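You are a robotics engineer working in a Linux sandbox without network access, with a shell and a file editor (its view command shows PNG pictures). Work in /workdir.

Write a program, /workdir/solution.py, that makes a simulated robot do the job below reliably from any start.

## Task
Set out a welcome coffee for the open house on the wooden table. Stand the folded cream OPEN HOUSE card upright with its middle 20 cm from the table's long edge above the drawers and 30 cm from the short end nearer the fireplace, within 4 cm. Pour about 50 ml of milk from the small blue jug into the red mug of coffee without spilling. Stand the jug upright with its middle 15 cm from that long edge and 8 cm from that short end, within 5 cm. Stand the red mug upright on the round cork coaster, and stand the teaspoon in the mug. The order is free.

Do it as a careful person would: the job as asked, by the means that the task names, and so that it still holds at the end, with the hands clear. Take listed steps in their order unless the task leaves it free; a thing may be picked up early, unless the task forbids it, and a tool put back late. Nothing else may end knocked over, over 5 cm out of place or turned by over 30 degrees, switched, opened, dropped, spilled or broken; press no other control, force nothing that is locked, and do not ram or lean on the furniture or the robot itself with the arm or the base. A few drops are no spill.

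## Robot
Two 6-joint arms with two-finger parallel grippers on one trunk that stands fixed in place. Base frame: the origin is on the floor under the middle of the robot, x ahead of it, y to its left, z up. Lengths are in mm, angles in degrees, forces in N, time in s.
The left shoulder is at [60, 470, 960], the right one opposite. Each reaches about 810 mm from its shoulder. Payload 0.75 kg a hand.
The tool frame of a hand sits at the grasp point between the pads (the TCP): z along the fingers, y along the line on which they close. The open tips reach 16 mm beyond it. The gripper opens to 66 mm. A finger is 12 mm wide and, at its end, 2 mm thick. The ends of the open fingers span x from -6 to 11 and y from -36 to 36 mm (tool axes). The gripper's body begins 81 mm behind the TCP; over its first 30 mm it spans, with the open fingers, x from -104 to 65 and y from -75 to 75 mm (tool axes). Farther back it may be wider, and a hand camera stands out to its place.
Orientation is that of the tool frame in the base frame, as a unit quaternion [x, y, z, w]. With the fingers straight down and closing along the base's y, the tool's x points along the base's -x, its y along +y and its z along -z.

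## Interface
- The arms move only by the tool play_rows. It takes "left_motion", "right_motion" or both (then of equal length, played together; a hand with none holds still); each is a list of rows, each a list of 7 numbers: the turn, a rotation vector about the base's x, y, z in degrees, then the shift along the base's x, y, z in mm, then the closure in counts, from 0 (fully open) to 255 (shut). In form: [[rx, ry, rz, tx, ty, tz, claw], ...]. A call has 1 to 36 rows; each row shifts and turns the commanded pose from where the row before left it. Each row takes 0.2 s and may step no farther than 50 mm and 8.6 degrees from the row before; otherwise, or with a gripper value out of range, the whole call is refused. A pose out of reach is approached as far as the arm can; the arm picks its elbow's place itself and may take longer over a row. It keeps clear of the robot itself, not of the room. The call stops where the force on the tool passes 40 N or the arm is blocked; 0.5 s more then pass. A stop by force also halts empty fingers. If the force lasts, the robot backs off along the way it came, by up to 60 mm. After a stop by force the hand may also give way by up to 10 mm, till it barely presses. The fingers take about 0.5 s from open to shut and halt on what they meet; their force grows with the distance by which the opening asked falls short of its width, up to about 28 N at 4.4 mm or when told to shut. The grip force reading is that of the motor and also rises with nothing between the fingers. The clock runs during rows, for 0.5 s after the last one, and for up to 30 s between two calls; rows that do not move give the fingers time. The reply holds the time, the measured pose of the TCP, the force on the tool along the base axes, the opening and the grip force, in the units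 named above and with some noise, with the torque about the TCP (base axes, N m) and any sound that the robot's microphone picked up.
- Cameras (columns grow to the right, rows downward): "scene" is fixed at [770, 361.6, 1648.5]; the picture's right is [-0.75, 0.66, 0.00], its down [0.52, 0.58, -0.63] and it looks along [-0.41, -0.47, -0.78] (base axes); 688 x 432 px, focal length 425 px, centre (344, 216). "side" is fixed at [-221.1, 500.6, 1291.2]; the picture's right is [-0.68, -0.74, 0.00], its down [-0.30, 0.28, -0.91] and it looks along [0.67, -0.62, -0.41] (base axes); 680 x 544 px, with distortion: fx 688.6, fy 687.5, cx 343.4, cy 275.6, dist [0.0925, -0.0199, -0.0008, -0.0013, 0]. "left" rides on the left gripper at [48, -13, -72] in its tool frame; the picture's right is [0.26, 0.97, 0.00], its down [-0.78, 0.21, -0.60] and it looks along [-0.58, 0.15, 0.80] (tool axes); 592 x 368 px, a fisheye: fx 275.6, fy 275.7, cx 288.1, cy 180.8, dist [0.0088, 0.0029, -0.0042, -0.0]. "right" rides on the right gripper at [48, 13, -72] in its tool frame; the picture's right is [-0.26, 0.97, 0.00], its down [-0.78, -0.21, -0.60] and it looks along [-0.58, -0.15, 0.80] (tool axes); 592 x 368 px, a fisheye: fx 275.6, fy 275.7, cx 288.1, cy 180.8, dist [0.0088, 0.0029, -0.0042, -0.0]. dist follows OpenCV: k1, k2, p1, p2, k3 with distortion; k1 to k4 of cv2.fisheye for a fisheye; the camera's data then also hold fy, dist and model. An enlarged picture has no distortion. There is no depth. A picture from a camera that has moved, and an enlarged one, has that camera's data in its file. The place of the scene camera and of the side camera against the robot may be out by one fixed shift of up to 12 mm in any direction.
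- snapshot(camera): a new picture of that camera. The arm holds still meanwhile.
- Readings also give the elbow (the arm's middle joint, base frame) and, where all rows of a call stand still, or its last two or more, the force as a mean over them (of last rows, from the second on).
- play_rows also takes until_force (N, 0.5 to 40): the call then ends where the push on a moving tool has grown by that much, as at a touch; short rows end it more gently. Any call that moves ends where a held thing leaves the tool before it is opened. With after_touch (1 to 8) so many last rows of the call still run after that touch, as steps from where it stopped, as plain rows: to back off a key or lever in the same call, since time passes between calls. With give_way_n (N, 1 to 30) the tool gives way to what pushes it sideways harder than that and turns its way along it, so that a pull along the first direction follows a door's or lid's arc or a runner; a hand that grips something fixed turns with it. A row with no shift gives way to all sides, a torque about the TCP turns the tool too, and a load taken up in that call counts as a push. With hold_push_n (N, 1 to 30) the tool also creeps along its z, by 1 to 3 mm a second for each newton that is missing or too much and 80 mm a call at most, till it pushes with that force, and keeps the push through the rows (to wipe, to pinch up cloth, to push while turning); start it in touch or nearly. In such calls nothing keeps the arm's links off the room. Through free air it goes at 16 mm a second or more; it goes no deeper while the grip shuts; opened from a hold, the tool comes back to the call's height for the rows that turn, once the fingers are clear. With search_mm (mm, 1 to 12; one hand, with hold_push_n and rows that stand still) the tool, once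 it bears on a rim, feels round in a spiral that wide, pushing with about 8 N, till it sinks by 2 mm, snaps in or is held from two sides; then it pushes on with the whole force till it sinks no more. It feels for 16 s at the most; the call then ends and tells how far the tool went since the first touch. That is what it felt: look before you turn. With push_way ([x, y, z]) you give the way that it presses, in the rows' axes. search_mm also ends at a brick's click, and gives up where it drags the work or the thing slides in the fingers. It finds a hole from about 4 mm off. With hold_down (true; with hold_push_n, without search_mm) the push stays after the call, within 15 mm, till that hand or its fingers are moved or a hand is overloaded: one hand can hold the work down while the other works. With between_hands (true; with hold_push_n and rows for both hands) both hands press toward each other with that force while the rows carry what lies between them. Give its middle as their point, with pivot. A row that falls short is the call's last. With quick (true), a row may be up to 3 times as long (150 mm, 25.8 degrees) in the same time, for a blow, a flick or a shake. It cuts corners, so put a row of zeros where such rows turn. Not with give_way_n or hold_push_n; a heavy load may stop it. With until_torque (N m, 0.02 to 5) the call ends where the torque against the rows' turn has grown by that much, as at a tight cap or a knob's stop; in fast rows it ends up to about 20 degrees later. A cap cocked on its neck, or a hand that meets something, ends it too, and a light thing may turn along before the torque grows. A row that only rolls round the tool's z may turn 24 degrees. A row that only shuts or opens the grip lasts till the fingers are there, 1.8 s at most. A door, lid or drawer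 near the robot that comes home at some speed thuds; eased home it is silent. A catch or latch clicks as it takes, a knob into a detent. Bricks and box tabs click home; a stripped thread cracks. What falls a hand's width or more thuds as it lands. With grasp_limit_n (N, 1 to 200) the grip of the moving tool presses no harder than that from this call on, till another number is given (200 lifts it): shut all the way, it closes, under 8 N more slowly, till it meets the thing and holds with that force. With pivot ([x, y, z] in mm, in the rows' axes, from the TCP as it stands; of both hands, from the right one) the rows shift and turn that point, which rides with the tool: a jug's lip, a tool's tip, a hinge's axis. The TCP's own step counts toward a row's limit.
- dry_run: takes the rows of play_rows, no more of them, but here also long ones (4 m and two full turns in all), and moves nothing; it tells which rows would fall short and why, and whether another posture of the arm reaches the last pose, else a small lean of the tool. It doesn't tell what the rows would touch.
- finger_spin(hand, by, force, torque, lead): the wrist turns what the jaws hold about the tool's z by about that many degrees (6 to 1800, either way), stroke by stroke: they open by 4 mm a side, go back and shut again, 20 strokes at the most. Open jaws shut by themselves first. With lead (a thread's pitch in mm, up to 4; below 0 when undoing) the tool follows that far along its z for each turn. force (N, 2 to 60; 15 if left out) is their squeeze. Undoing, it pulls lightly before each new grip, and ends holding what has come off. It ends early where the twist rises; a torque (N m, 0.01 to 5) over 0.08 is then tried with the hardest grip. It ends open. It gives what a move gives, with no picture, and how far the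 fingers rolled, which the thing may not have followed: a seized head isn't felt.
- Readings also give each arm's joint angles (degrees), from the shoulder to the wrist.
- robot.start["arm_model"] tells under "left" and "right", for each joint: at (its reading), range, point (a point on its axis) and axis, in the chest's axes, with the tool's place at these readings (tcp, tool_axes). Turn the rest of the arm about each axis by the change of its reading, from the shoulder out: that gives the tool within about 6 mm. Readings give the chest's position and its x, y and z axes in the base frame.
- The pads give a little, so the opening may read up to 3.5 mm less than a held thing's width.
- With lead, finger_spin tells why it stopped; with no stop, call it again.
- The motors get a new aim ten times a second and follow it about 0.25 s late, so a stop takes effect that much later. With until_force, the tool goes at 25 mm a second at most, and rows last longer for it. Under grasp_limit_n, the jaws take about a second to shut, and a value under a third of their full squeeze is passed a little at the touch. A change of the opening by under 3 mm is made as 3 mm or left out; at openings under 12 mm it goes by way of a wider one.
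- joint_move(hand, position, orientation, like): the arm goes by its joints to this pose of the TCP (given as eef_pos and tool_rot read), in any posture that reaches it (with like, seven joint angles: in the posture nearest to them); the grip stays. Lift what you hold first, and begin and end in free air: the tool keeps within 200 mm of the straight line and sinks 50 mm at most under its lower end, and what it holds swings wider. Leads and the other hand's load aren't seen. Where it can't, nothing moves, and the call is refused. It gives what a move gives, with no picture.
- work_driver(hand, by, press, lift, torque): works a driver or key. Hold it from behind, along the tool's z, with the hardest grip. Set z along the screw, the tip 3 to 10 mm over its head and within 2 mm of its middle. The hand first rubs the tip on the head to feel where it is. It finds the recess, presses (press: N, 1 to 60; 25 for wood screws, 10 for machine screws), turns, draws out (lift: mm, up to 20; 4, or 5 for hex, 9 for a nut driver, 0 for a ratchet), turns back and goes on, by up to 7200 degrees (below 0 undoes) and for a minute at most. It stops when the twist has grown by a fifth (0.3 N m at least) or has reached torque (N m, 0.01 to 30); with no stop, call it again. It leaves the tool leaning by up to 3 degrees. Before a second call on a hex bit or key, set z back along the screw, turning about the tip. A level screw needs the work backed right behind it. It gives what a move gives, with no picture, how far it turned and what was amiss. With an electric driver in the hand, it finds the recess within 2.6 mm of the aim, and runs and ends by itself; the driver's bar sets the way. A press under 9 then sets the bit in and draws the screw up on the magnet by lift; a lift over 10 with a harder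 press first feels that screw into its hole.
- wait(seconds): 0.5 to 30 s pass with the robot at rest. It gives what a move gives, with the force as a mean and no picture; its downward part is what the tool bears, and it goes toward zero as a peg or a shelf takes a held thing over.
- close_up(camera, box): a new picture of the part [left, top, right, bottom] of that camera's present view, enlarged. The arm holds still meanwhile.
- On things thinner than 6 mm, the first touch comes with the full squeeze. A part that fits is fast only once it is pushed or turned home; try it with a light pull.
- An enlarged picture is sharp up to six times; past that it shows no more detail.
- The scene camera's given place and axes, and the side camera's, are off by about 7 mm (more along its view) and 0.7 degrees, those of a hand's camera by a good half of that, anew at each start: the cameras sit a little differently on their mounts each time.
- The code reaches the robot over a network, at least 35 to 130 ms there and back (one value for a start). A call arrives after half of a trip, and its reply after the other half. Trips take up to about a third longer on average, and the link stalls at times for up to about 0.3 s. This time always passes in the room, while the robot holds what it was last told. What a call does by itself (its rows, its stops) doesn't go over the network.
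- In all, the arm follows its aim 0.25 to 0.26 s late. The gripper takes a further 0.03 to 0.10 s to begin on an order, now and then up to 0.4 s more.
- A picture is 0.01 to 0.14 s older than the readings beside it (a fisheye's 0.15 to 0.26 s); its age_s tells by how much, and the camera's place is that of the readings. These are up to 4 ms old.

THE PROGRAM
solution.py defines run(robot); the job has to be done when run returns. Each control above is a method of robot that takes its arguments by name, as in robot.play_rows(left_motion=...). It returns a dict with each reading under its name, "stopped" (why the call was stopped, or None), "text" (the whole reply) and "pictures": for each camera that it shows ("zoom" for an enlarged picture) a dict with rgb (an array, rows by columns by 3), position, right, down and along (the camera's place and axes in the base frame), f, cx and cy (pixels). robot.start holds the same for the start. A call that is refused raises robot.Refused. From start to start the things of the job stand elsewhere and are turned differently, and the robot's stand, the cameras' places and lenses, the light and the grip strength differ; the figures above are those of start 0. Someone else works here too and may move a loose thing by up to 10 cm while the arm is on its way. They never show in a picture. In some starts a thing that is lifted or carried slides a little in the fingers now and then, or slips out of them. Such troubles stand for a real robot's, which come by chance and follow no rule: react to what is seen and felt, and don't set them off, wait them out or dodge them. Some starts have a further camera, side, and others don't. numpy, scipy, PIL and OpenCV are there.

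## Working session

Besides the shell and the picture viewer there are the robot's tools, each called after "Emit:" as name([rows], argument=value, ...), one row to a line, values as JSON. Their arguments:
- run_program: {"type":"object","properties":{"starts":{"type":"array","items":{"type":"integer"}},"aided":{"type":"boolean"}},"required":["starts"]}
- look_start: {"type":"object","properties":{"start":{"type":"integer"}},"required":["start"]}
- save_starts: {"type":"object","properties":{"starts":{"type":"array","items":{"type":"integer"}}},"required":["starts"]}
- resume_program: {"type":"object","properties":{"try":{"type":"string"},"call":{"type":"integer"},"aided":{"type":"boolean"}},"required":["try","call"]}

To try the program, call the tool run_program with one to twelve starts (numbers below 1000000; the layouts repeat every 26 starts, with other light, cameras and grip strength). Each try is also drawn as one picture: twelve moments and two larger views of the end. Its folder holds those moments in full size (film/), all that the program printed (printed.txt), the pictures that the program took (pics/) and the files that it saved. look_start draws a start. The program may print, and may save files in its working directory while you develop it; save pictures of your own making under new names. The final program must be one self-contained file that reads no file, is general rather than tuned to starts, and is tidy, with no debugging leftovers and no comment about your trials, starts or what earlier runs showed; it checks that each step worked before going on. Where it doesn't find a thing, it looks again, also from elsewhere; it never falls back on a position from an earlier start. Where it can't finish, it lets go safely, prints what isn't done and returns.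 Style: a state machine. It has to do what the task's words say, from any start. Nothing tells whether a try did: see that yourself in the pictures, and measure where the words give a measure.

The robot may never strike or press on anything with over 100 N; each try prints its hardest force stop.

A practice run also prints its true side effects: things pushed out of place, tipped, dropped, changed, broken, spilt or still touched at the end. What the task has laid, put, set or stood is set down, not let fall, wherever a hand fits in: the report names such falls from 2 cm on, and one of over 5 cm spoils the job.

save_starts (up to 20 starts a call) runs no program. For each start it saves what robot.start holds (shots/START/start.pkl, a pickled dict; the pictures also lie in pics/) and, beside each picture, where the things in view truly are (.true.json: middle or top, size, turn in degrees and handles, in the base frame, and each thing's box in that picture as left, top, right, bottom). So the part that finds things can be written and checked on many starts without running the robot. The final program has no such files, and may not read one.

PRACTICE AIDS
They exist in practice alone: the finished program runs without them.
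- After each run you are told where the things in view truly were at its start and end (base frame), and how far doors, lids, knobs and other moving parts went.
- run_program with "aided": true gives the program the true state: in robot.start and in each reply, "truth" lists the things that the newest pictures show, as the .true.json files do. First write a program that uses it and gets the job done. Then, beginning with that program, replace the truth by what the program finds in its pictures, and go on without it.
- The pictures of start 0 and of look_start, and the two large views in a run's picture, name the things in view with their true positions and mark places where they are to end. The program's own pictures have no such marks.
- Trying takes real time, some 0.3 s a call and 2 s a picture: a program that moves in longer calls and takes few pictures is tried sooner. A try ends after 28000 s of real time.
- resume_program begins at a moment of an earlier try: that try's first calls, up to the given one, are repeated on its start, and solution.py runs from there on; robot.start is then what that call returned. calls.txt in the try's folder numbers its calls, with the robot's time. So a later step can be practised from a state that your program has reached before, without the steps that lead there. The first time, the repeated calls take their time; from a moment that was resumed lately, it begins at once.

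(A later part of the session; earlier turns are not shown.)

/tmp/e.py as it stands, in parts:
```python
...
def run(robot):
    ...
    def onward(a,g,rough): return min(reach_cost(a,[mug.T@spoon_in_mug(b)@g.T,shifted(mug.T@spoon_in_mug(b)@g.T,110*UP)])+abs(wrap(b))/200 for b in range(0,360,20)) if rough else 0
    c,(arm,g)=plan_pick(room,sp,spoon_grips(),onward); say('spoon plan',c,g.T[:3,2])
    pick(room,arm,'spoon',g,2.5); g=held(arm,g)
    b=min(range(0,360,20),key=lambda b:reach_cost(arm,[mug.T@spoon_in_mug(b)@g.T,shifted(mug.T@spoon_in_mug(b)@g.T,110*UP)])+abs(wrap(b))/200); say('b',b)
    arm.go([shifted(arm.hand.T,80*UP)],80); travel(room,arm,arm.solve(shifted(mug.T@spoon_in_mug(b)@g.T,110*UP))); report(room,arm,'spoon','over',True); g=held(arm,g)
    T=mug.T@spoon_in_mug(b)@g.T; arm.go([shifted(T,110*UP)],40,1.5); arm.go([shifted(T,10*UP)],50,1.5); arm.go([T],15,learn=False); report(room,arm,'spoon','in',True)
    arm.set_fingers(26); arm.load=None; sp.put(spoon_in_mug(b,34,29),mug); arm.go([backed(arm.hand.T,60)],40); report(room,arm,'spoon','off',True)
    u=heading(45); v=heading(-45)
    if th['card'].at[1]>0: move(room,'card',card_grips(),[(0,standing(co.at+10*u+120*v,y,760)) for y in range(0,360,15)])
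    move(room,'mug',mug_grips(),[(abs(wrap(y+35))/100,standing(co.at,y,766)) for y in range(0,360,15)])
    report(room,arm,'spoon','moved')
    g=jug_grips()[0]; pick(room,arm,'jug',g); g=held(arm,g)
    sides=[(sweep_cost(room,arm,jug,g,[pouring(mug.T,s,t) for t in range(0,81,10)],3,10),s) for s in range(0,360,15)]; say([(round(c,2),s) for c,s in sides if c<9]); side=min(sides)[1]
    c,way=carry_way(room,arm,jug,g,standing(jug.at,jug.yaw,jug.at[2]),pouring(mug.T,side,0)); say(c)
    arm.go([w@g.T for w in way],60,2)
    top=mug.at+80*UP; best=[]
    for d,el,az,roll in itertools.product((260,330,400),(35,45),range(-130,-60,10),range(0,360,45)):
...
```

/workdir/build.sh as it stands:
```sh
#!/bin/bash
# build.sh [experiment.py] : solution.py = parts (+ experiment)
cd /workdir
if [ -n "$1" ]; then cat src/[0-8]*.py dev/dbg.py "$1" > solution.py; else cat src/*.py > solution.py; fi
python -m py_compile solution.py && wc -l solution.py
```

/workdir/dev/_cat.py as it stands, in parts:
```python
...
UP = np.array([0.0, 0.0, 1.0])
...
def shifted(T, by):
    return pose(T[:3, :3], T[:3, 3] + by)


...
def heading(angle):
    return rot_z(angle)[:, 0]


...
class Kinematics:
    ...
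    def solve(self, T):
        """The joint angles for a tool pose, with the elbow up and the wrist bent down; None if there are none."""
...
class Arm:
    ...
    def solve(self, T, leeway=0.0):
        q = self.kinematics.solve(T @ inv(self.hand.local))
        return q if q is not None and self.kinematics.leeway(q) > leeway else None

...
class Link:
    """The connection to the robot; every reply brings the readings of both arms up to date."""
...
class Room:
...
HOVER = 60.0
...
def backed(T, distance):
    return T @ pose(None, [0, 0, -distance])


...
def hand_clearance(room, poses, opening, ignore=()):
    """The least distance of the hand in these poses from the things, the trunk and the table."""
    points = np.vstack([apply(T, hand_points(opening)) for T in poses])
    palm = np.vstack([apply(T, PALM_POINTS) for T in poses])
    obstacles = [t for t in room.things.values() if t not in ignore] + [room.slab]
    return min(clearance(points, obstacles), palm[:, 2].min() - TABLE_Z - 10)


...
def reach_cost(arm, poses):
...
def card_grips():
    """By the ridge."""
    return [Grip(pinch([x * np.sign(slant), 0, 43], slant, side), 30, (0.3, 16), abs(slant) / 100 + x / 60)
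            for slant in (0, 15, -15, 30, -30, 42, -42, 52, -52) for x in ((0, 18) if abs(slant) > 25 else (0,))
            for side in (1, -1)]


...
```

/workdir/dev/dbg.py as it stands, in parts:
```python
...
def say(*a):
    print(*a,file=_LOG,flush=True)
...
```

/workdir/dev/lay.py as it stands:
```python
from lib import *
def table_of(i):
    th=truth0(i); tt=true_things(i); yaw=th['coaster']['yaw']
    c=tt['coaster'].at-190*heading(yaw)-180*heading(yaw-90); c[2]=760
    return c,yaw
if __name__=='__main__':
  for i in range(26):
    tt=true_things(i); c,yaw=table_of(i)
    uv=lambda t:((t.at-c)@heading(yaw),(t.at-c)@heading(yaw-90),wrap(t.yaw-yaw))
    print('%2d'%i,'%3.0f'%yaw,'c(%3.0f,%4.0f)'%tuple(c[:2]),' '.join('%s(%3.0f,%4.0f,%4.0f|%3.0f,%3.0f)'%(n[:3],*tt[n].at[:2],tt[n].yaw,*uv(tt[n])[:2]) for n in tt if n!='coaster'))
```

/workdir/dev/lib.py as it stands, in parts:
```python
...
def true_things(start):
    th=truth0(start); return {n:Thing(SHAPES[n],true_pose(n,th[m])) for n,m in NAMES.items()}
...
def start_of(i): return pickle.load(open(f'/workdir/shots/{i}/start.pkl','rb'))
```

View /workdir/start0/pics/000_scene.png

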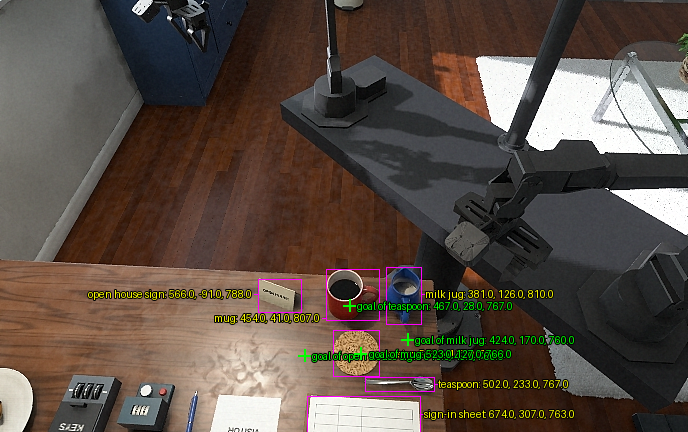

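```bash
cd /workdir/runs/011_start2; python -c "
import cv2,numpy as np
ims=[cv2.imread(f) for f in ['v001up.jpg','v002over.jpg','v004off.jpg']]
w=max(i.shape[1] for i in ims)
cv2.imwrite('/workdir/m1.png',np.vstack([np.pad(i,((0,0),(0,w-i.shape[1]),(0,0))) for i in ims]))
print([i.shape for i in ims])"
```

```text
[(545, 1960, 3), (545, 1960, 3), (545, 1960, 3)]
```

View /workdir/m1.png

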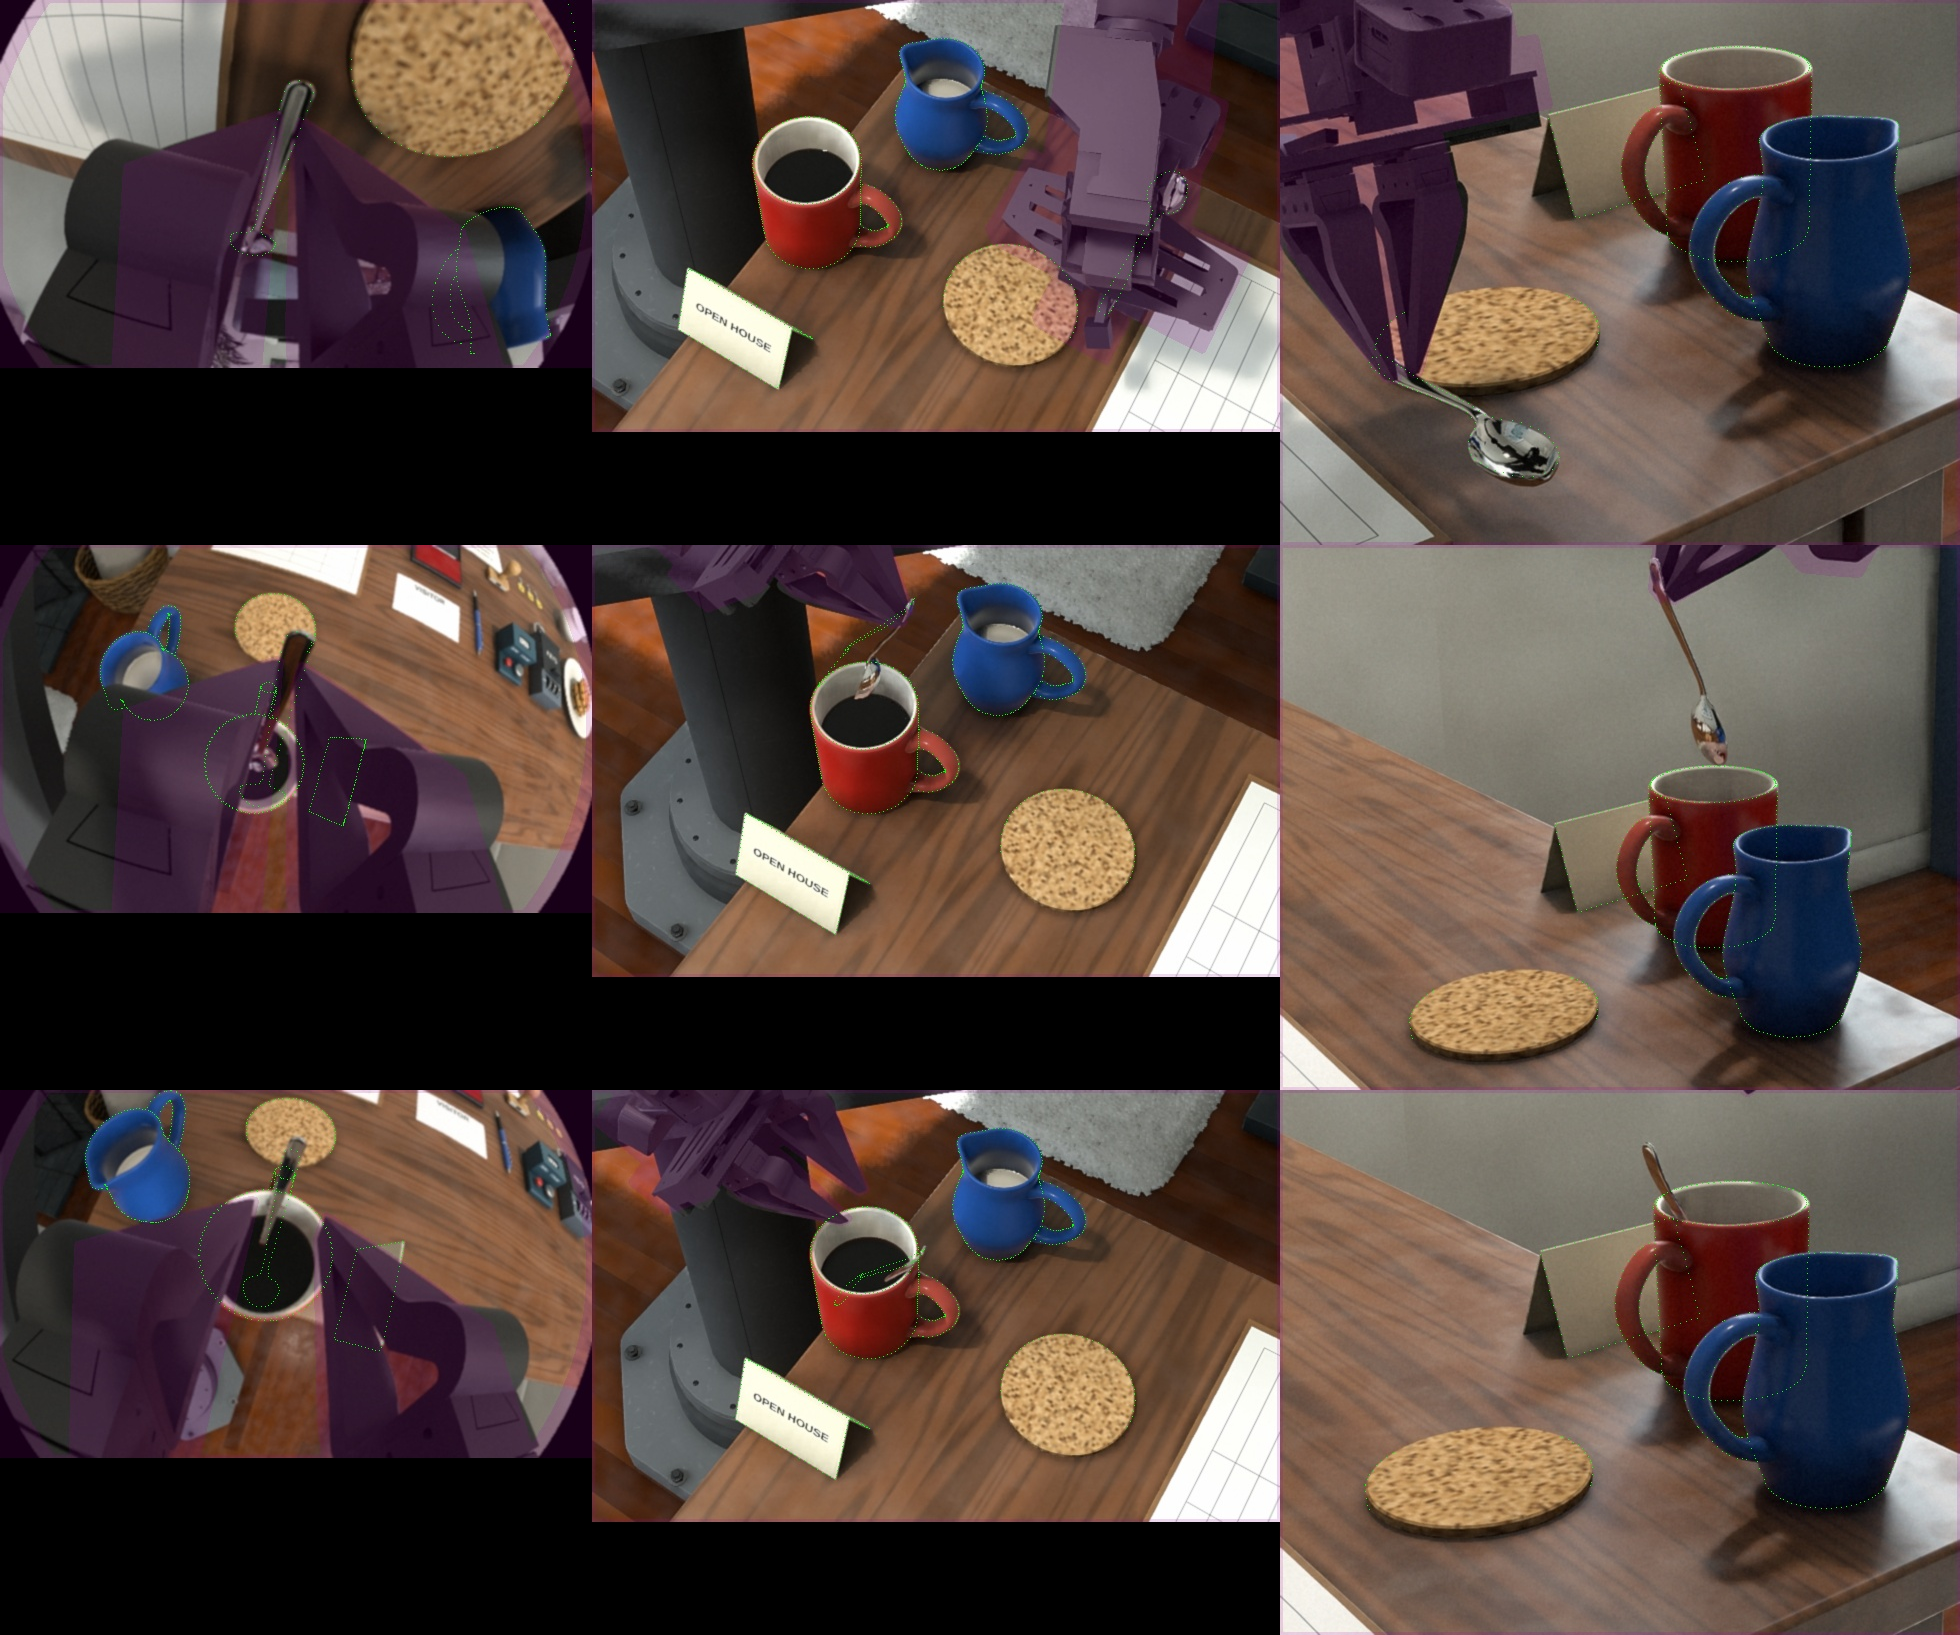

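```bash
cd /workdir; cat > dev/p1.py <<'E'
from lib import *
from lay import table_of
class FakeRobot:
    def __init__(s,st): s.start=st
for st in (2,5,0,14,19,21):
    link=Link(FakeRobot(start_of(st))); room=Room(link); room.things=true_things(st); th=room.things; c,yaw=table_of(st)
    card=th['card']; print(st,card.at,card.yaw)
    for arm in link.arms:
        out=[]
        for g in card_grips():
            T=card.T@g.T; q=arm.solve(T,-30)
            rc=reach_cost(arm,[T,backed(T,HOVER),shifted(T,30*UP)])
            if rc<9: out.append('%3.0f/%d:%.1f,%.0f'%(math.degrees(math.asin(-g.T[0,2])),np.sign(g.T[0,0]),rc,hand_clearance(room,[backed(T,d) for d in(0,20,40,60)],g.opening,[card])))
        print(arm.name,out)
print(link.arms[0].kinematics.__dict__)
E
cd dev; OMP_NUM_THREADS=1 python p1.py; cd ..; sed -i "s/    if th\['card'\].at\[1\]>0: move/    if 0: move/" dev/e6.py; cat dev/common.py dev/e6.py > /tmp/e.py; ./build.sh /tmp/e.py
```

```text
2 [468.  35. 760.] 46.0
left []
right ['-30/1:0.9,25', '-30/-1:0.0,26', '-30/1:0.8,29', '-30/-1:0.0,28', '-42/1:0.6,26', '-42/-1:0.5,26', '-42/1:0.9,33', '-42/-1:0.8,31']
5 [533. -60. 760.] 23.0
left []
right ['-15/1:0.1,99', '-15/-1:0.1,96', '-30/1:0.0,67', '-30/-1:0.0,73', '-30/1:0.0,67', '-30/-1:0.0,73', '-42/1:0.2,36', '-42/-1:0.2,53', '-42/1:0.3,36', '-42/-1:0.2,53', '-52/1:0.3,11', '-52/-1:0.3,35', '-52/1:0.2,11', '-52/-1:0.2,35']
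0 [566. -91. 760.] 117.0
left [' 52/1:0.7,-29', ' 52/-1:0.6,-29']
right []
14 [569. -89. 760.] -25.0
left ['-52/1:1.0,-17']
right ['-30/1:0.7,-2', '-30/-1:0.7,3', '-30/1:0.5,1', '-30/-1:0.5,-1', '-42/1:0.5,-2', '-42/-1:0.5,-2', '-42/1:0.4,-5', '-42/-1:0.4,-4', '-52/1:0.6,-14', '-52/-1:0.6,-12', '-52/1:0.5,-17', '-52/-1:0.5,-15']
19 [600. -28. 760.] -173.0
left []
right [' 30/1:1.0,73', ' 30/-1:0.7,67', ' 42/1:0.5,53', ' 42/-1:0.5,36', ' 42/1:0.2,53', ' 42/-1:0.2,36', ' 52/1:0.3,35', ' 52/-1:0.3,11', ' 52/1:0.1,35', ' 52/-1:0.1,11']
21 [663. 126. 760.] -61.0
left ['-30/1:0.5,67', '-30/-1:0.7,73', '-42/1:0.4,36', '-42/-1:0.4,53', '-42/1:0.1,36', '-42/-1:0.2,53', '-52/1:0.2,11', '-52/-1:0.2,35', '-52/1:0.1,11', '-52/-1:0.1,35']
right []
{'low': array([-175., -104.,    2., -175., -105., -175.]), 'high': array([175.,  70., 178., 175., 126., 175.]), 'shoulder': array([ 60., 470., 960.]), 'upper': 305.8121809215585, 'fore': 299.9645812425194, 'hand': 199.71251838580375, 'crook': np.float64(11.236519623435061), 'signs': array([-1.,  1.,  1., -1.,  1., -1.])}
1516 solution.py
```

Emit:
run_program(starts=[5], aided=true)

```text
start 5: the program crashed; ended at 506 s after 503 calls; force stops 0; side effects: milk jug is still touched; picture: runs/012_start5/film.png
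truly, at the start (base frame, mm): open house sign middle [533.0, -60.0, 788.0], turned 23.0 degrees; milk jug middle [310.0, 197.0, 810.0], turned 45.0 degrees; mug middle [392.0, 75.0, 807.0], turned -48.0 degrees; coaster top [453.0, 198.0, 766.0], turned 45.0 degrees; teaspoon middle [431.0, 304.0, 767.0], turned 135.0 degrees; coaster middle [453.0, 198.0, 763.0], turned 45.0 degrees
truly, at the end (base frame, mm): open house sign middle [533.0, -60.0, 788.0], turned 23.0 degrees; milk jug middle [561.0, 302.0, 956.0], turned 63.0 degrees; mug middle [467.0, 186.0, 813.0], turned -30.0 degrees; coaster top [453.0, 197.0, 766.0], turned 45.0 degrees; teaspoon middle [464.0, 193.0, 832.0], turned 174.0 degrees; coffee mug top [452.0, 195.0, 773.0], turned -30.0 degrees; sign-in sheet middle [604.0, 378.0, 763.0], its own corners [[428.0, 356.0, 763.0], [581.0, 203.0, 764.0], [779.0, 399.0, 764.0], [626.0, 553.0, 764.0]], 100% lying open; clipboard middle [615.0, 389.0, 769.0], turned 45.0 degrees; clipboard clip middle [705.0, 478.0, 775.0], turned to -4.9 degrees (shut -6.0, open 28.0); coaster middle [453.0, 197.0, 763.0], turned 45.0 degrees; visitor card middle [700.0, 148.0, 760.0], its own corners [[628.0, 166.0, 760.0], [718.0, 77.0, 760.0], [772.0, 130.0, 760.0], [682.0, 220.0, 760.0]], 100% lying open; ink pad middle [788.0, 223.0, 766.0], turned 45.0 degrees; ink pad lid middle [840.0, 274.0, 765.0], turned to 178.0 degrees (shut 0.0, open 178.0); pen middle [796.0, 95.0, 765.0], turned 49.0 degrees; red zero key middle [798.0, 7.0, 783.0], slid to -0.0 (shut 0.0, open 6.0); tens wheel middle [837.0, 27.0, 792.0], turned to -0.0 degrees (shut -10.0, open 334.0)
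truly, parts that move: clipboard clip turns from -6 (shut) to 28 (open) degrees: -4.5 at the start, -4.9 to -4.5 on the way, -4.9 at the end; left table drawer slides from 0 (shut) to 330 (open) mm: 0 at the start, 0 to 0 on the way, 0 at the end; ink pad lid turns from 0 (shut) to 178 (open) degrees: 178 at the start, 178 to 178 on the way, 178 at the end; red zero key slides from 0 (shut) to 6 (open) mm: -0 at the start, -0 to -0 on the way, -0 at the end; count key slides from 0 (shut) to 6 (open) mm: -0 at the start, -0 to -0 on the way, -0 at the end; tens wheel turns from -10 (shut) to 334 (open) degrees: -0 at the start, -0 to -0 on the way, -0 at the end
Traceback (most recent call last):
  File "solution.py", line 1515, in run
    put(room,arm,'jug',g,[(0,standing(co.at-45*u-105*v,y,760)) for y in range(0,360,15)])
    ~~~^^^^^^^^^^^^^^^^^^^^^^^^^^^^^^^^^^^^^^^^^^^^^^^^^^^^^^^^^^^^^^^^^^^^^^^^^^^^^^^^^^
  File "solution.py", line 1470, in put
    arm.go([w@g.T for w in way],60,2); report(room,arm,name,'over',True); g=held(arm,grip)
    ~~~~~~^^^^^^^^^^^^^^^^^^^^^^^^^^^
  File "solution.py", line 957, in go
    raise Trouble(f"the {self.name} arm cannot reach along its way")
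<run_path>.Trouble: the left arm cannot reach along its way
```

```bash
cd /workdir/runs/012_start5; cat log.txt | cut -c1-900; ls *.jpg
```

```text
left mount True [-0.  -0.  -0.2  3.3  1.5 -2. ]  jug(-0.5 -4.0  0.2) mug(-1.0 -4.4 -0.0) coa(-1.8 -4.2  0.0) car(-1.9 -3.2 -0.1) spo(-0.3 -4.4 -0.1) [-1.3 -0.3 -0.2  5.1  0.2 -1.2]
spoon plan 1.6163824492639558 [-0.2  0.  -1. ]
   open w 25.5 est lean 0.0 z 759.9 true (0, [760.0, 774.0], [431.0, 304.0, 767.0], 135.0) grip  slack [ 0.2 -0.1 -0.1  1.6 -0.1  0.3]
   off [-0.1 -0.   0.4 -0.4  0.5  1.5] q [ 28.   41.7  82.9  -3.2  65.  -14.7]
   shut w 8.1 est lean 0.8 z 760.0 true (0, [760.0, 774.0], [432.0, 304.0, 767.0], 135.0) grip [-0.6 -0.5  0.  -1.1  0.5 -0.8] slack [ 0.3 -0.2 -0.   1.2  0.   0.5]
   up w 8.1 est lean 2.3 z 779.9 true (0, [779.0, 794.0], [432.0, 304.0, 787.0], 135.0) grip [ 1.9 -0.6 -0.3  0.4 -0.6 -1. ] slack [ 0.3 -0.1 -0.1  1.4  0.3  0.6]
b 20
   over w 8.1 est lean 64.5 z 896.9 true (64, [877.0, 1009.0], [387.0, 79.0, 943.0], 151.0) grip [ 1.1 -0.8  0.4 -0.9  0.1 -0.4] slack [ 0.3  0.1  0.1  0.  -0.1 -0. ]
   in w 8.1 est lean 64.3 z 783.4 true (63, [763.0, 894.0], [386.0, 84.0, 829.0], 155.0) grip [ 1.1 -1.1  0.3 -0.7  0.1 -0.5] slack [ 0.2  0.2  0.   1.  -0.3 -1. ]
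   off w 26.0 est lean 56.8 z 780.8 true (59, [762.0, 890.0], [390.0, 82.0, 826.0], 155.0) grip  slack [ 0.1  0.2 -0.1  0.1  0.4  0.1]
mug plan 0.19349321889140142 left [-21.3  30.4  90. ] [ 0.  0. -1.] 0.758925456
   open w 26.0 est lean 0.2 z 760.2 true (0, [760.0, 855.0], [392.0, 75.0, 807.0], -48.0) grip  slack [ 0.1 -0.  -0.1 -0.   0.5 -0. ]
   off [-0.2  0.1  0.1 -0.1 -1.1  0.4] q [47.  32.3 83.6  0.  64.1 39.4]
   shut w 5.1 est lean 1.6 z 760.8 true (1, [759.0, 857.0], [393.0, 74.0, 808.0], -47.0) grip [-1.4  0.2 -1.3 -0.9  1.  -0.2] slack [ 0.1  0.1  0.1 -0.2 -0.2 -0.5]
   up w 5.1 est lean 1.8 z 781.5 true (1, [780.0, 878.0], [393.0, 75.0, 829.0], -46.0) grip [-1.5  0.1 -1.2 -1.1  1.2 -0.3] slack [ 0.1  0.1  0.   0.1 -0.4  0.2]
carry 0.09055612413417237 [array([381. ,  86. , 781.5]), array([416.7, 139.9, 780.7]), array([452.5, 193.8, 780. ])]
   over w 5.1 est lean 0.5 z 781.3 true (0, [780.0, 876.0], [469.0, 190.0, 828.0], -30.0) grip [-1.4 -0.  -1.4 -1.4  1.3 -0. ] slack [ 0.  -0.1  0.1  0.5  0.1  0.6]
   down w 5.1 est lean 0.1 z 766.8 true (0, [766.0, 861.0], [468.0, 189.0, 813.0], -30.0) grip [-1.6 -0.1 -1.4 -1.5  1.5 -0. ] slack [ 0.   0.   0.1  1.1 -0.4  0.7]
   off w 26.0 est lean 0.0 z 766.2 true (0, [766.0, 861.0], [468.0, 188.0, 813.0], -30.0) grip  slack [ 0.   0.1 -0.   0.4  0.7  0.7]
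   miss [-0.5 -1.   0.2]
   moved w 26.0 est lean 58.2 z 787.1 true (59, [767.0, 896.0], [464.0, 195.0, 832.0], 175.0) grip  slack [-0.1  0.2  0.   0.8  0.3  0.8]
   open w 29.9 est lean 0.2 z 759.9 true (0, [760.0, 860.0], [310.0, 197.0, 810.0], 45.0) grip  slack [ 0.   0.1  0.2  0.1 -0.5  0.6]
   off [-0.1 -0.2 -0.3 -0.4 -0.   0.1] q [ 39.1  17.6 113.1  11.9  50.9  76.4]
   shut w 12.4 est lean 0.4 z 760.0 true (0, [760.0, 860.0], [310.0, 197.0, 810.0], 46.0) grip [ 0.4 -0.  -0.8 -0.2 -0.3 -0.2] slack [ 0.1  0.2  0.3  0.1 -0.5  0.3]
   up w 12.4 est lean 0.9 z 780.8 true (0, [781.0, 881.0], [311.0, 197.0, 831.0], 46.0) grip [ 0.9 -0.2 -0.8 -0.4 -1.  -0.3] slack [-0.   0.2  0.2  0.3 -0.   0.4]
[(np.float64(0.42), 30), (np.float64(0.21), 45), (np.float64(0.21), 60), (np.float64(0.27), 75), (np.float64(0.44), 210), (np.float64(0.25), 225), (np.float64(0.25), 240), (np.float64(0.25), 255), (np.float64(0.79), 270)]
0.586679669241649
observer (np.float64(269.87030895016755), 33, array([  54.9,   34.8,   67.8,    4.9,   27.8, -118.3]))
tilt 0 est 0.4 0 lip [  0.   53.6 116.1] [ 0.1  0.  -0.8 -0.1  0.2  0.1] 
tilt 15 est 15.3 15 lip [ -1.5  34.3 125.4] [ 0.5 -0.2 -0.6 -0.4 -0.5 -0. ] 
tilt 30 est 30.1 30 lip [ -0.4  18.7 134.2] [ 0.6 -0.3 -0.5 -0.3 -0.7 -0.1] 
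tilt 34 est 34.0 34 lip [  0.2  17.5 128.9] [ 0.5 -0.2 -0.6 -0.3 -0.5 -0. ] 
tilt 38 est 37.5 37 lip [  0.3  18.4 127.8] [ 0.4 -0.1 -0.6 -0.  -0.3 -0. ] 
tilt 42 est 41.9 42 lip [  0.2  17.6 117.8] [ 0.3  0.  -0.6  0.2 -0.2 -0.1] 
tilt 46 est 44.2 44 lip [ -1.1  17.3 115. ] [ 0.2  1.6 -0.6  2.7 -0.1 -0.6] 
tilt 50 est 45.7 45 lip [  0.5  13.6 117.6] [ 0.2  5.8 -0.6  9.1 -0.1 -2.2] 
tilt 54 est 47.9 48 lip [ -0.8  12.4 118.3] [ 0.1 11.  -0.4 16.8  0.1 -5.2] 
tilt 58 est 47.8 48 lip [  1.4  11.9 119.3] [ 0.1 11.5 -0.4 17.6  0.2 -5.5] 
tilt 62 est 47.9 48 lip [  2.6  10.6 120.5] [-0.  11.8 -0.6 18.1  0.3 -5.6] 
tilt 66 est 47.3 47 lip [  3.1   8.7 122.2] [-0.1 12.1 -0.6 18.6  0.4 -5.8] 
tilt 70 est 48.1 48 lip [ 10.5   4.4 129.2] [ 0.  11.1 -0.6 17.5  0.2 -5.2] 
tilt 74 est 47.4 47 lip [ 13.    1.7 131.2] [-0.6 10.2 -1.  16.8  0.9 -4.4] 
tilt 45 est 35.2 35 lip [ 14.1  34.5 127.3] [-1.6 -5.7 -2.4 -5.1  2.4  3.3] 
tilt 30 est 1.8 1 lip [ 30.   47.6 217.3] [ -1.9  -9.2  -2.7 -10.3   3.    2.8] 
tilt 15 est 6.7 7 lip [ 26.4  72.2 195.2] [ -0.5 -18.   -0.8 -20.7   1.7   4.1] 
tilt 0 est 29.9 30 lip [ 43.3 123.  260.8] [  0.4 -18.9  -0.7 -21.9   0.4   3.7] 
[{'name': 'milk jug', 'centre': [561.0, 302.0, 956.0], 'size': [115.0, 75.0, 100.0], 'yaw': 63.0, 'tilt': 30, 'foot_top_z': [883.0, 1028.0], 'handles': [[585.0, 349.0, 940.0]]}, {'name': 'mug', 'centre': [467.0, 186.0, 813.0], 'size': [116.0, 78.0, 95.0], 'yaw': -30.0, 'tilt': 0, 'foot_top_z': [766.0, 861.0], 'handles': [[513.0, 159.0, 821.0]]}, {'name': 'coffee mug', 'top': [452.0, 195.0, 773.0], 'size': [51.0, 51.0], 'yaw': -30.0}]
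carry 0.30241872145828086 [array([542.6, 262.4, 923.3]), array([439. , 293.4, 851.6]), array([347.9, 235.2, 780. ])]
v000open.jpg
v001up.jpg
v002over.jpg
v003in.jpg
v004off.jpg
v005open.jpg
v006up.jpg
v007over.jpg
v008off.jpg
v009open.jpg
v010up.jpg
v011pour.jpg
v012pour.jpg
v013pour.jpg
v014pour.jpg
```

View /workdir/runs/012_start5/film.png

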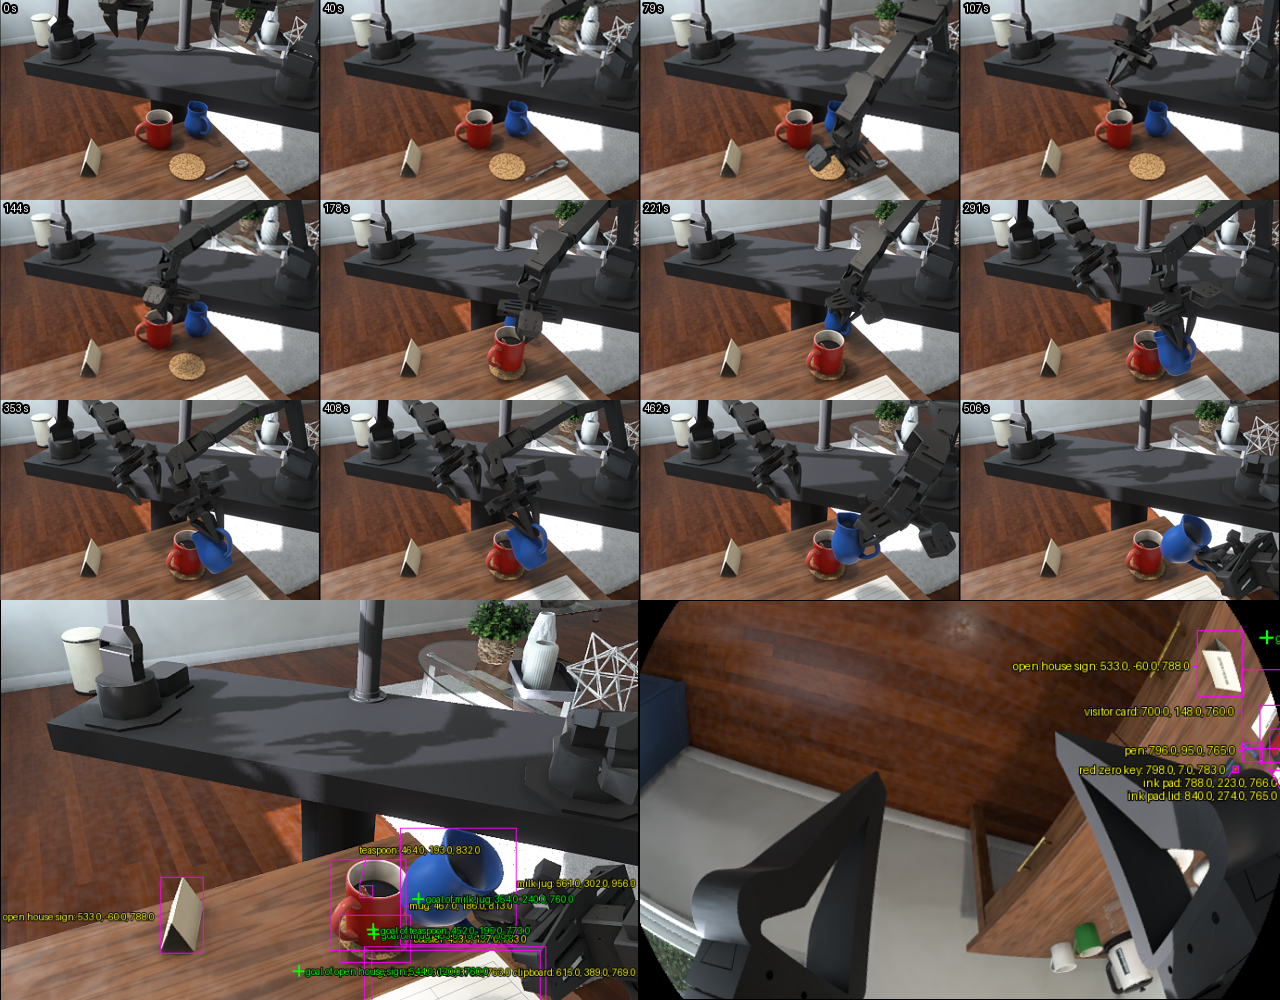

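```bash
cd /workdir/runs/012_start5; grep -n "play_rows" calls.txt | sed -n '95,175p' | cut -c1-260; python -c "
import cv2,numpy as np
ims=[cv2.imread(f) for f in ['v011pour.jpg','v012pour.jpg','v013pour.jpg']]
w=max(i.shape[1] for i in ims)
cv2.imwrite('/workdir/m1.png',np.vstack([np.pad(i,((0,0),(0,w-i.shape[1]),(0,0))) for i in ims]))
print([i.shape for i in ims])"
```

```text
239:239 262.8 s play_rows
241:241 265.1 s play_rows
252:252 274.3 s play_rows
254:254 276.6 s play_rows
265:265 283.8 s play_rows
267:267 286.2 s play_rows
278:278 293.5 s play_rows
280:280 295.8 s play_rows
281:281 297.1 s play_rows
292:292 304.6 s play_rows
304:304 312.9 s play_rows
316:316 321.7 s play_rows
328:328 330.8 s play_rows
340:340 340.6 s play_rows
342:342 342.5 s play_rows
343:343 343.7 s play_rows
344:344 344.9 s play_rows
345:345 346.2 s play_rows
346:346 347.4 s play_rows
347:347 348.6 s play_rows
358:358 357.6 s play_rows
360:360 360.0 s play_rows
361:361 361.2 s play_rows
362:362 362.4 s play_rows
363:363 363.6 s play_rows
364:364 364.9 s play_rows
365:365 366.1 s play_rows
376:376 376.3 s play_rows
378:378 378.2 s play_rows
379:379 379.4 s play_rows
380:380 380.7 s play_rows
381:381 381.9 s play_rows
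382:382 383.2 s play_rows
383:383 384.4 s play_rows
394:394 395.5 s play_rows
396:396 397.6 s play_rows
397:397 398.8 s play_rows
398:398 400.1 s play_rows
399:399 401.3 s play_rows
400:400 402.5 s play_rows
401:401 403.7 s play_rows
412:412 415.0 s play_rows
414:414 417.4 s play_rows
415:415 418.6 s play_rows
416:416 419.8 s play_rows
417:417 421.0 s play_rows
418:418 422.2 s play_rows
419:419 423.5 s play_rows
430:430 431.7 s play_rows
432:432 434.1 s play_rows
433:433 435.3 s play_rows
434:434 436.5 s play_rows
435:435 437.7 s play_rows
436:436 438.9 s play_rows
437:437 440.2 s play_rows
448:448 448.6 s play_rows
450:450 451.0 s play_rows
451:451 452.4 s play_rows
452:452 453.6 s play_rows
453:453 454.9 s play_rows
454:454 456.1 s play_rows
455:455 457.3 s play_rows
466:466 467.1 s play_rows
468:468 469.5 s play_rows
469:469 470.7 s play_rows
470:470 471.9 s play_rows
471:471 473.2 s play_rows
472:472 474.4 s play_rows
473:473 475.6 s play_rows
484:484 482.3 s play_rows
486:486 484.6 s play_rows
487:487 485.8 s play_rows
488:488 487.0 s play_rows
489:489 488.3 s play_rows
490:490 489.5 s play_rows
491:491 490.7 s play_rows
502:502 504.2 s play_rows
503:503 506.2 s play_rows
[(545, 2552, 3), (545, 2552, 3), (545, 2552, 3)]
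```

View /workdir/m1.png

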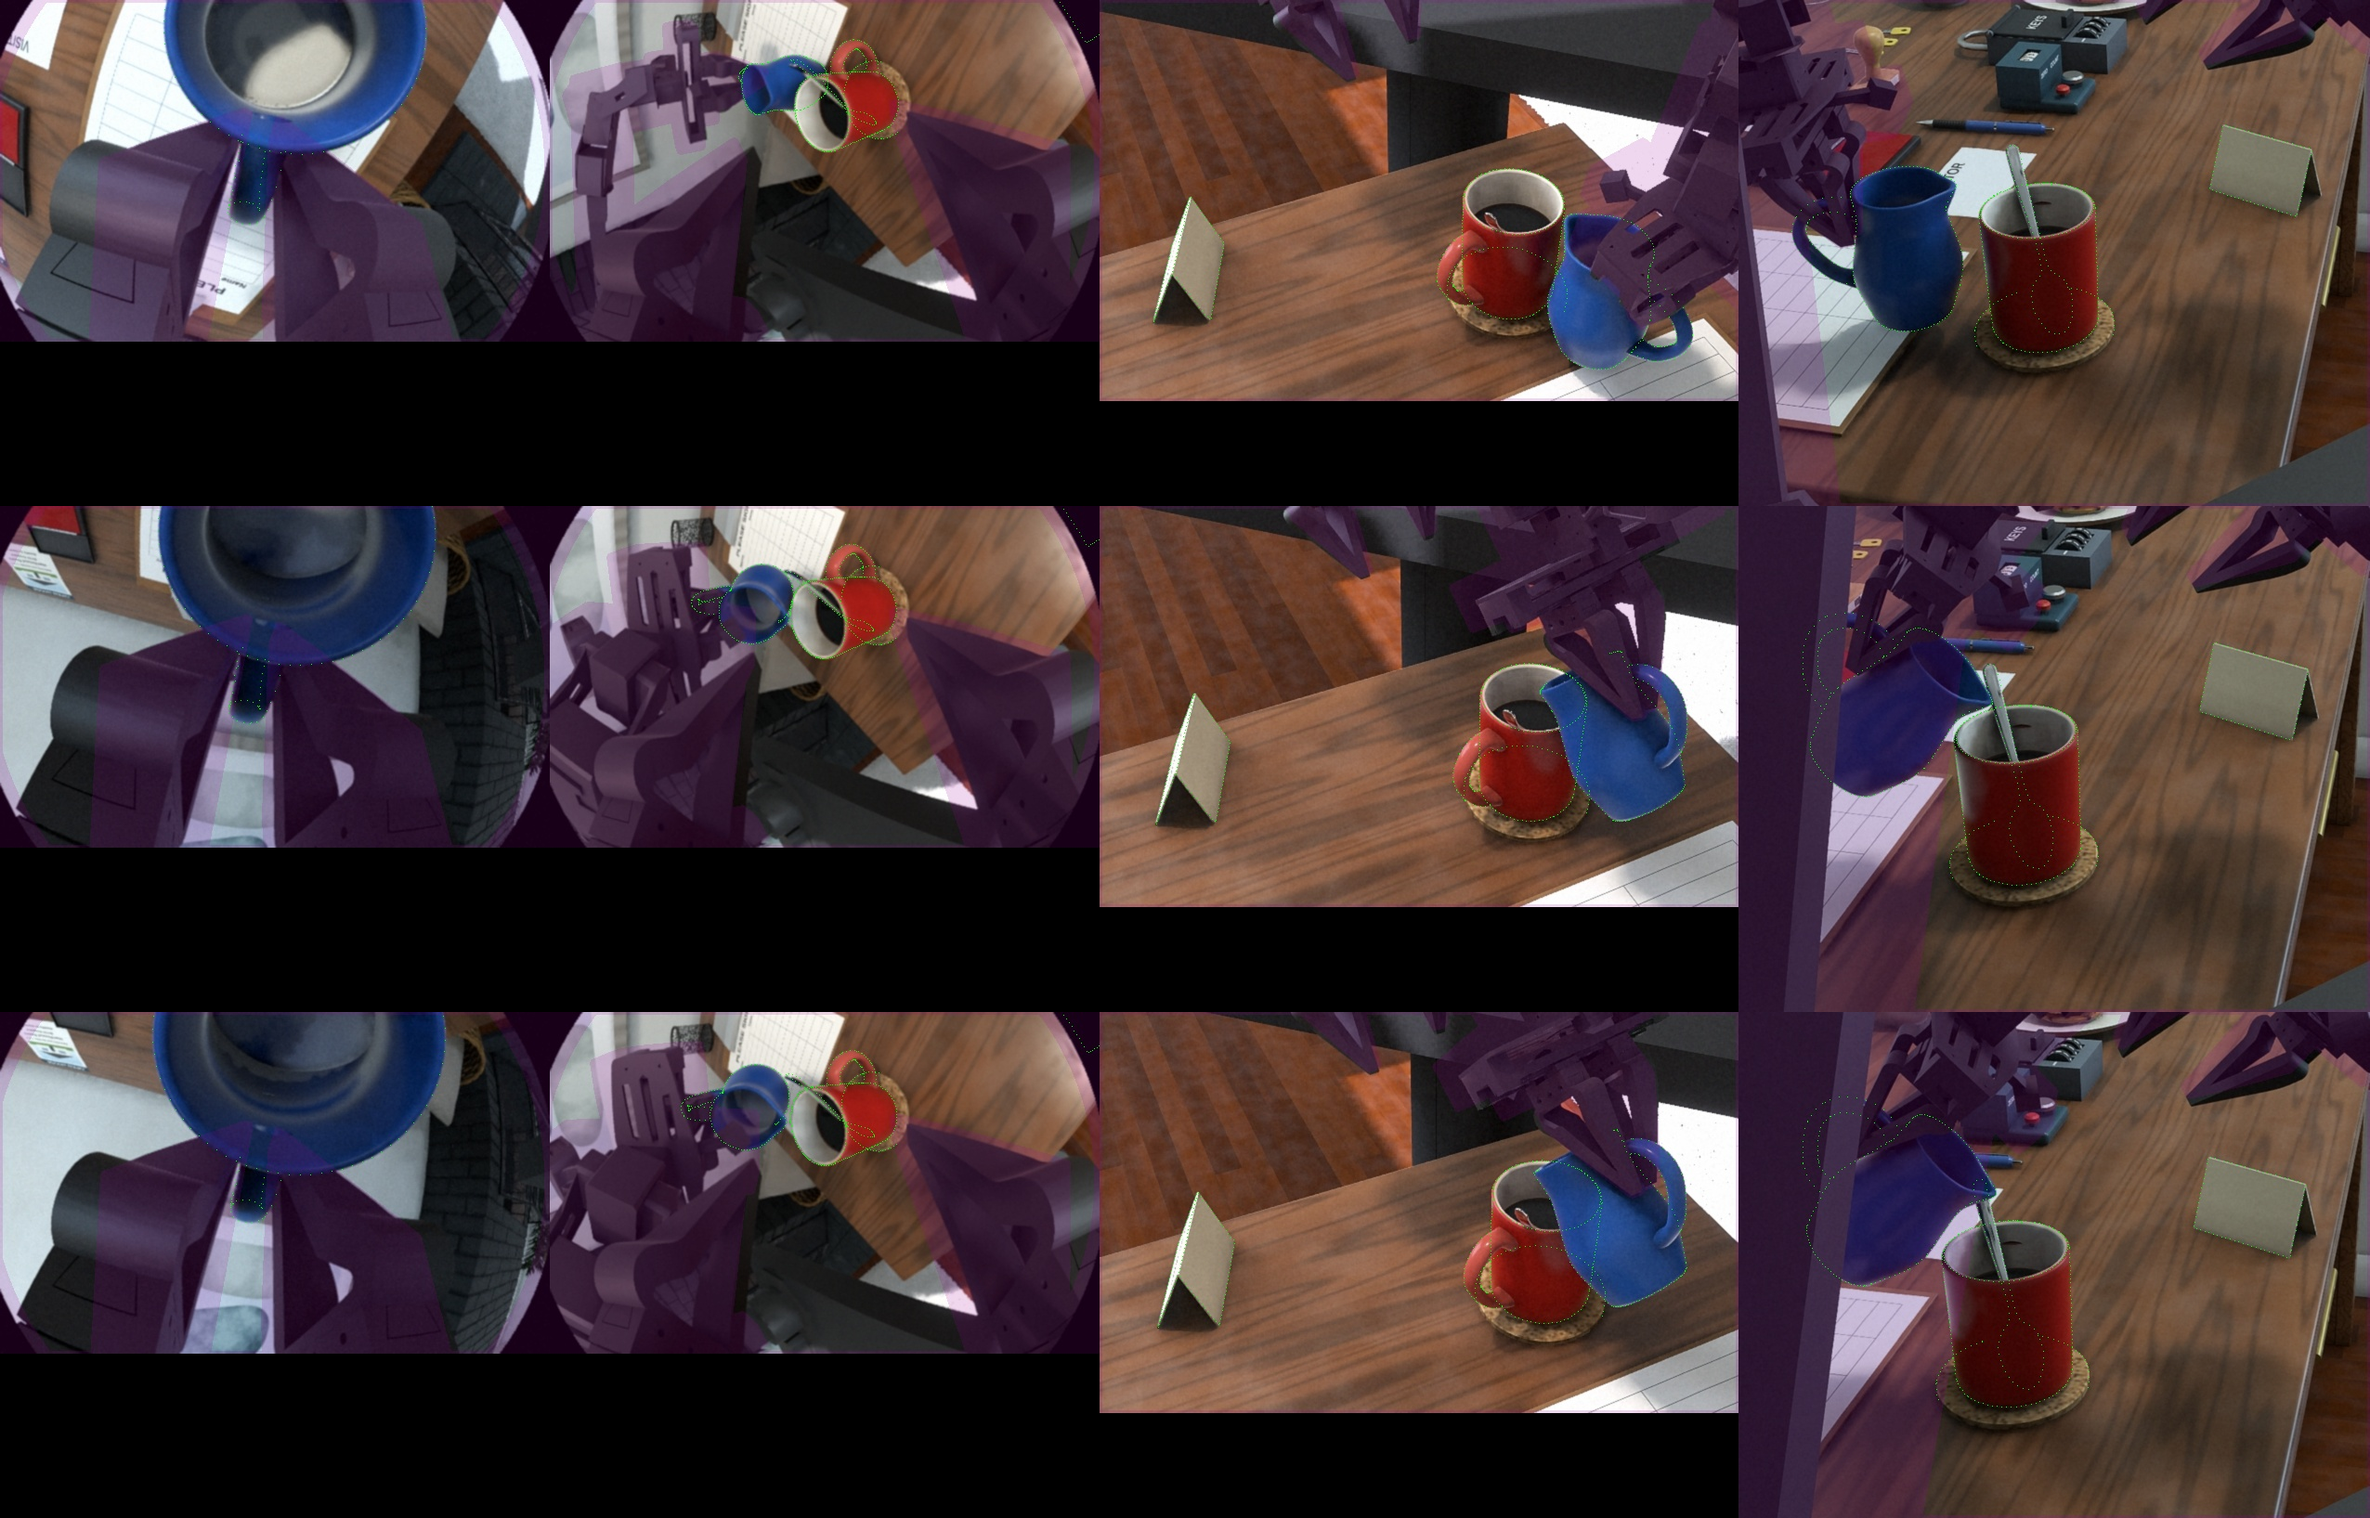

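```bash
cd /workdir; cat > /tmp/e.py <<'E'
def run(robot):
    r=robot.start; say(r['text'][:1500])
    ax=-heading(45+90)*4
    for k in range(4):
        r=robot.play_rows(left_motion=[[*map(float,ax),0,0,0,255]]*2); say(r['stopped'],r['left_joint angles'],r['left_eef_pos']); say(r['text'][:600])
    r=robot.dry_run(left_motion=[[*map(float,ax),0,0,0,255]]*6); say(r)
E
./build.sh /tmp/e.py
```

```text
1404 solution.py
```

Emit:
resume_program(try="012_start5", call=358, aided=true)

```text
start 5: the program ran to its end; ended at 361 s after 5 calls; force stops 0; side effects: milk jug tipped; milk jug is still touched; picture: runs/013_start5/film.png
truly, at the start (base frame, mm): open house sign middle [533.0, -60.0, 788.0], turned 23.0 degrees; milk jug middle [310.0, 197.0, 810.0], turned 45.0 degrees; mug middle [392.0, 75.0, 807.0], turned -48.0 degrees; coaster top [453.0, 198.0, 766.0], turned 45.0 degrees; teaspoon middle [431.0, 304.0, 767.0], turned 135.0 degrees; coaster middle [453.0, 198.0, 763.0], turned 45.0 degrees
truly, at the end (base frame, mm): open house sign middle [533.0, -60.0, 788.0], turned 23.0 degrees; milk jug middle [497.0, 271.0, 895.0], turned 60.0 degrees; mug middle [468.0, 188.0, 813.0], turned -30.0 degrees; coaster top [453.0, 198.0, 766.0], turned 45.0 degrees; teaspoon middle [464.0, 195.0, 832.0], turned 175.0 degrees; coffee mug top [452.0, 197.0, 773.0], turned -30.0 degrees; coaster middle [453.0, 198.0, 763.0], turned 45.0 degrees; sign-in sheet middle [604.0, 378.0, 763.0], its own corners [[428.0, 356.0, 763.0], [581.0, 203.0, 764.0], [779.0, 399.0, 764.0], [626.0, 553.0, 764.0]], 100% lying open; clipboard middle [615.0, 389.0, 769.0], turned 45.0 degrees; visitor card middle [700.0, 148.0, 760.0], its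 own corners [[628.0, 166.0, 760.0], [718.0, 77.0, 760.0], [772.0, 130.0, 760.0], [682.0, 220.0, 760.0]], 100% lying open; clipboard clip middle [705.0, 478.0, 775.0], turned to -4.9 degrees (shut -6.0, open 28.0); ink pad middle [788.0, 223.0, 766.0], turned 45.0 degrees; ink pad lid middle [840.0, 274.0, 765.0], turned to 178.0 degrees (shut 0.0, open 178.0); pen middle [796.0, 95.0, 765.0], turned 49.0 degrees; left table drawer middle [672.0, 36.0, 654.0], slid to 0.0 (shut 0.0, open 330.0); red zero key middle [798.0, 7.0, 783.0], slid to -0.0 (shut 0.0, open 6.0)
truly, parts that move: clipboard clip turns from -6 (shut) to 28 (open) degrees: -4.5 at the start, -4.9 to -4.5 on the way, -4.9 at the end; left table drawer slides from 0 (shut) to 330 (open) mm: 0 at the start, 0 to 0 on the way, 0 at the end; ink pad lid turns from 0 (shut) to 178 (open) degrees: 178 at the start, 178 to 178 on the way, 178 at the end; red zero key slides from 0 (shut) to 6 (open) mm: -0 at the start, -0 to -0 on the way, -0 at the end; count key slides from 0 (shut) to 6 (open) mm: -0 at the start, -0 to -0 on the way, -0 at the end
```

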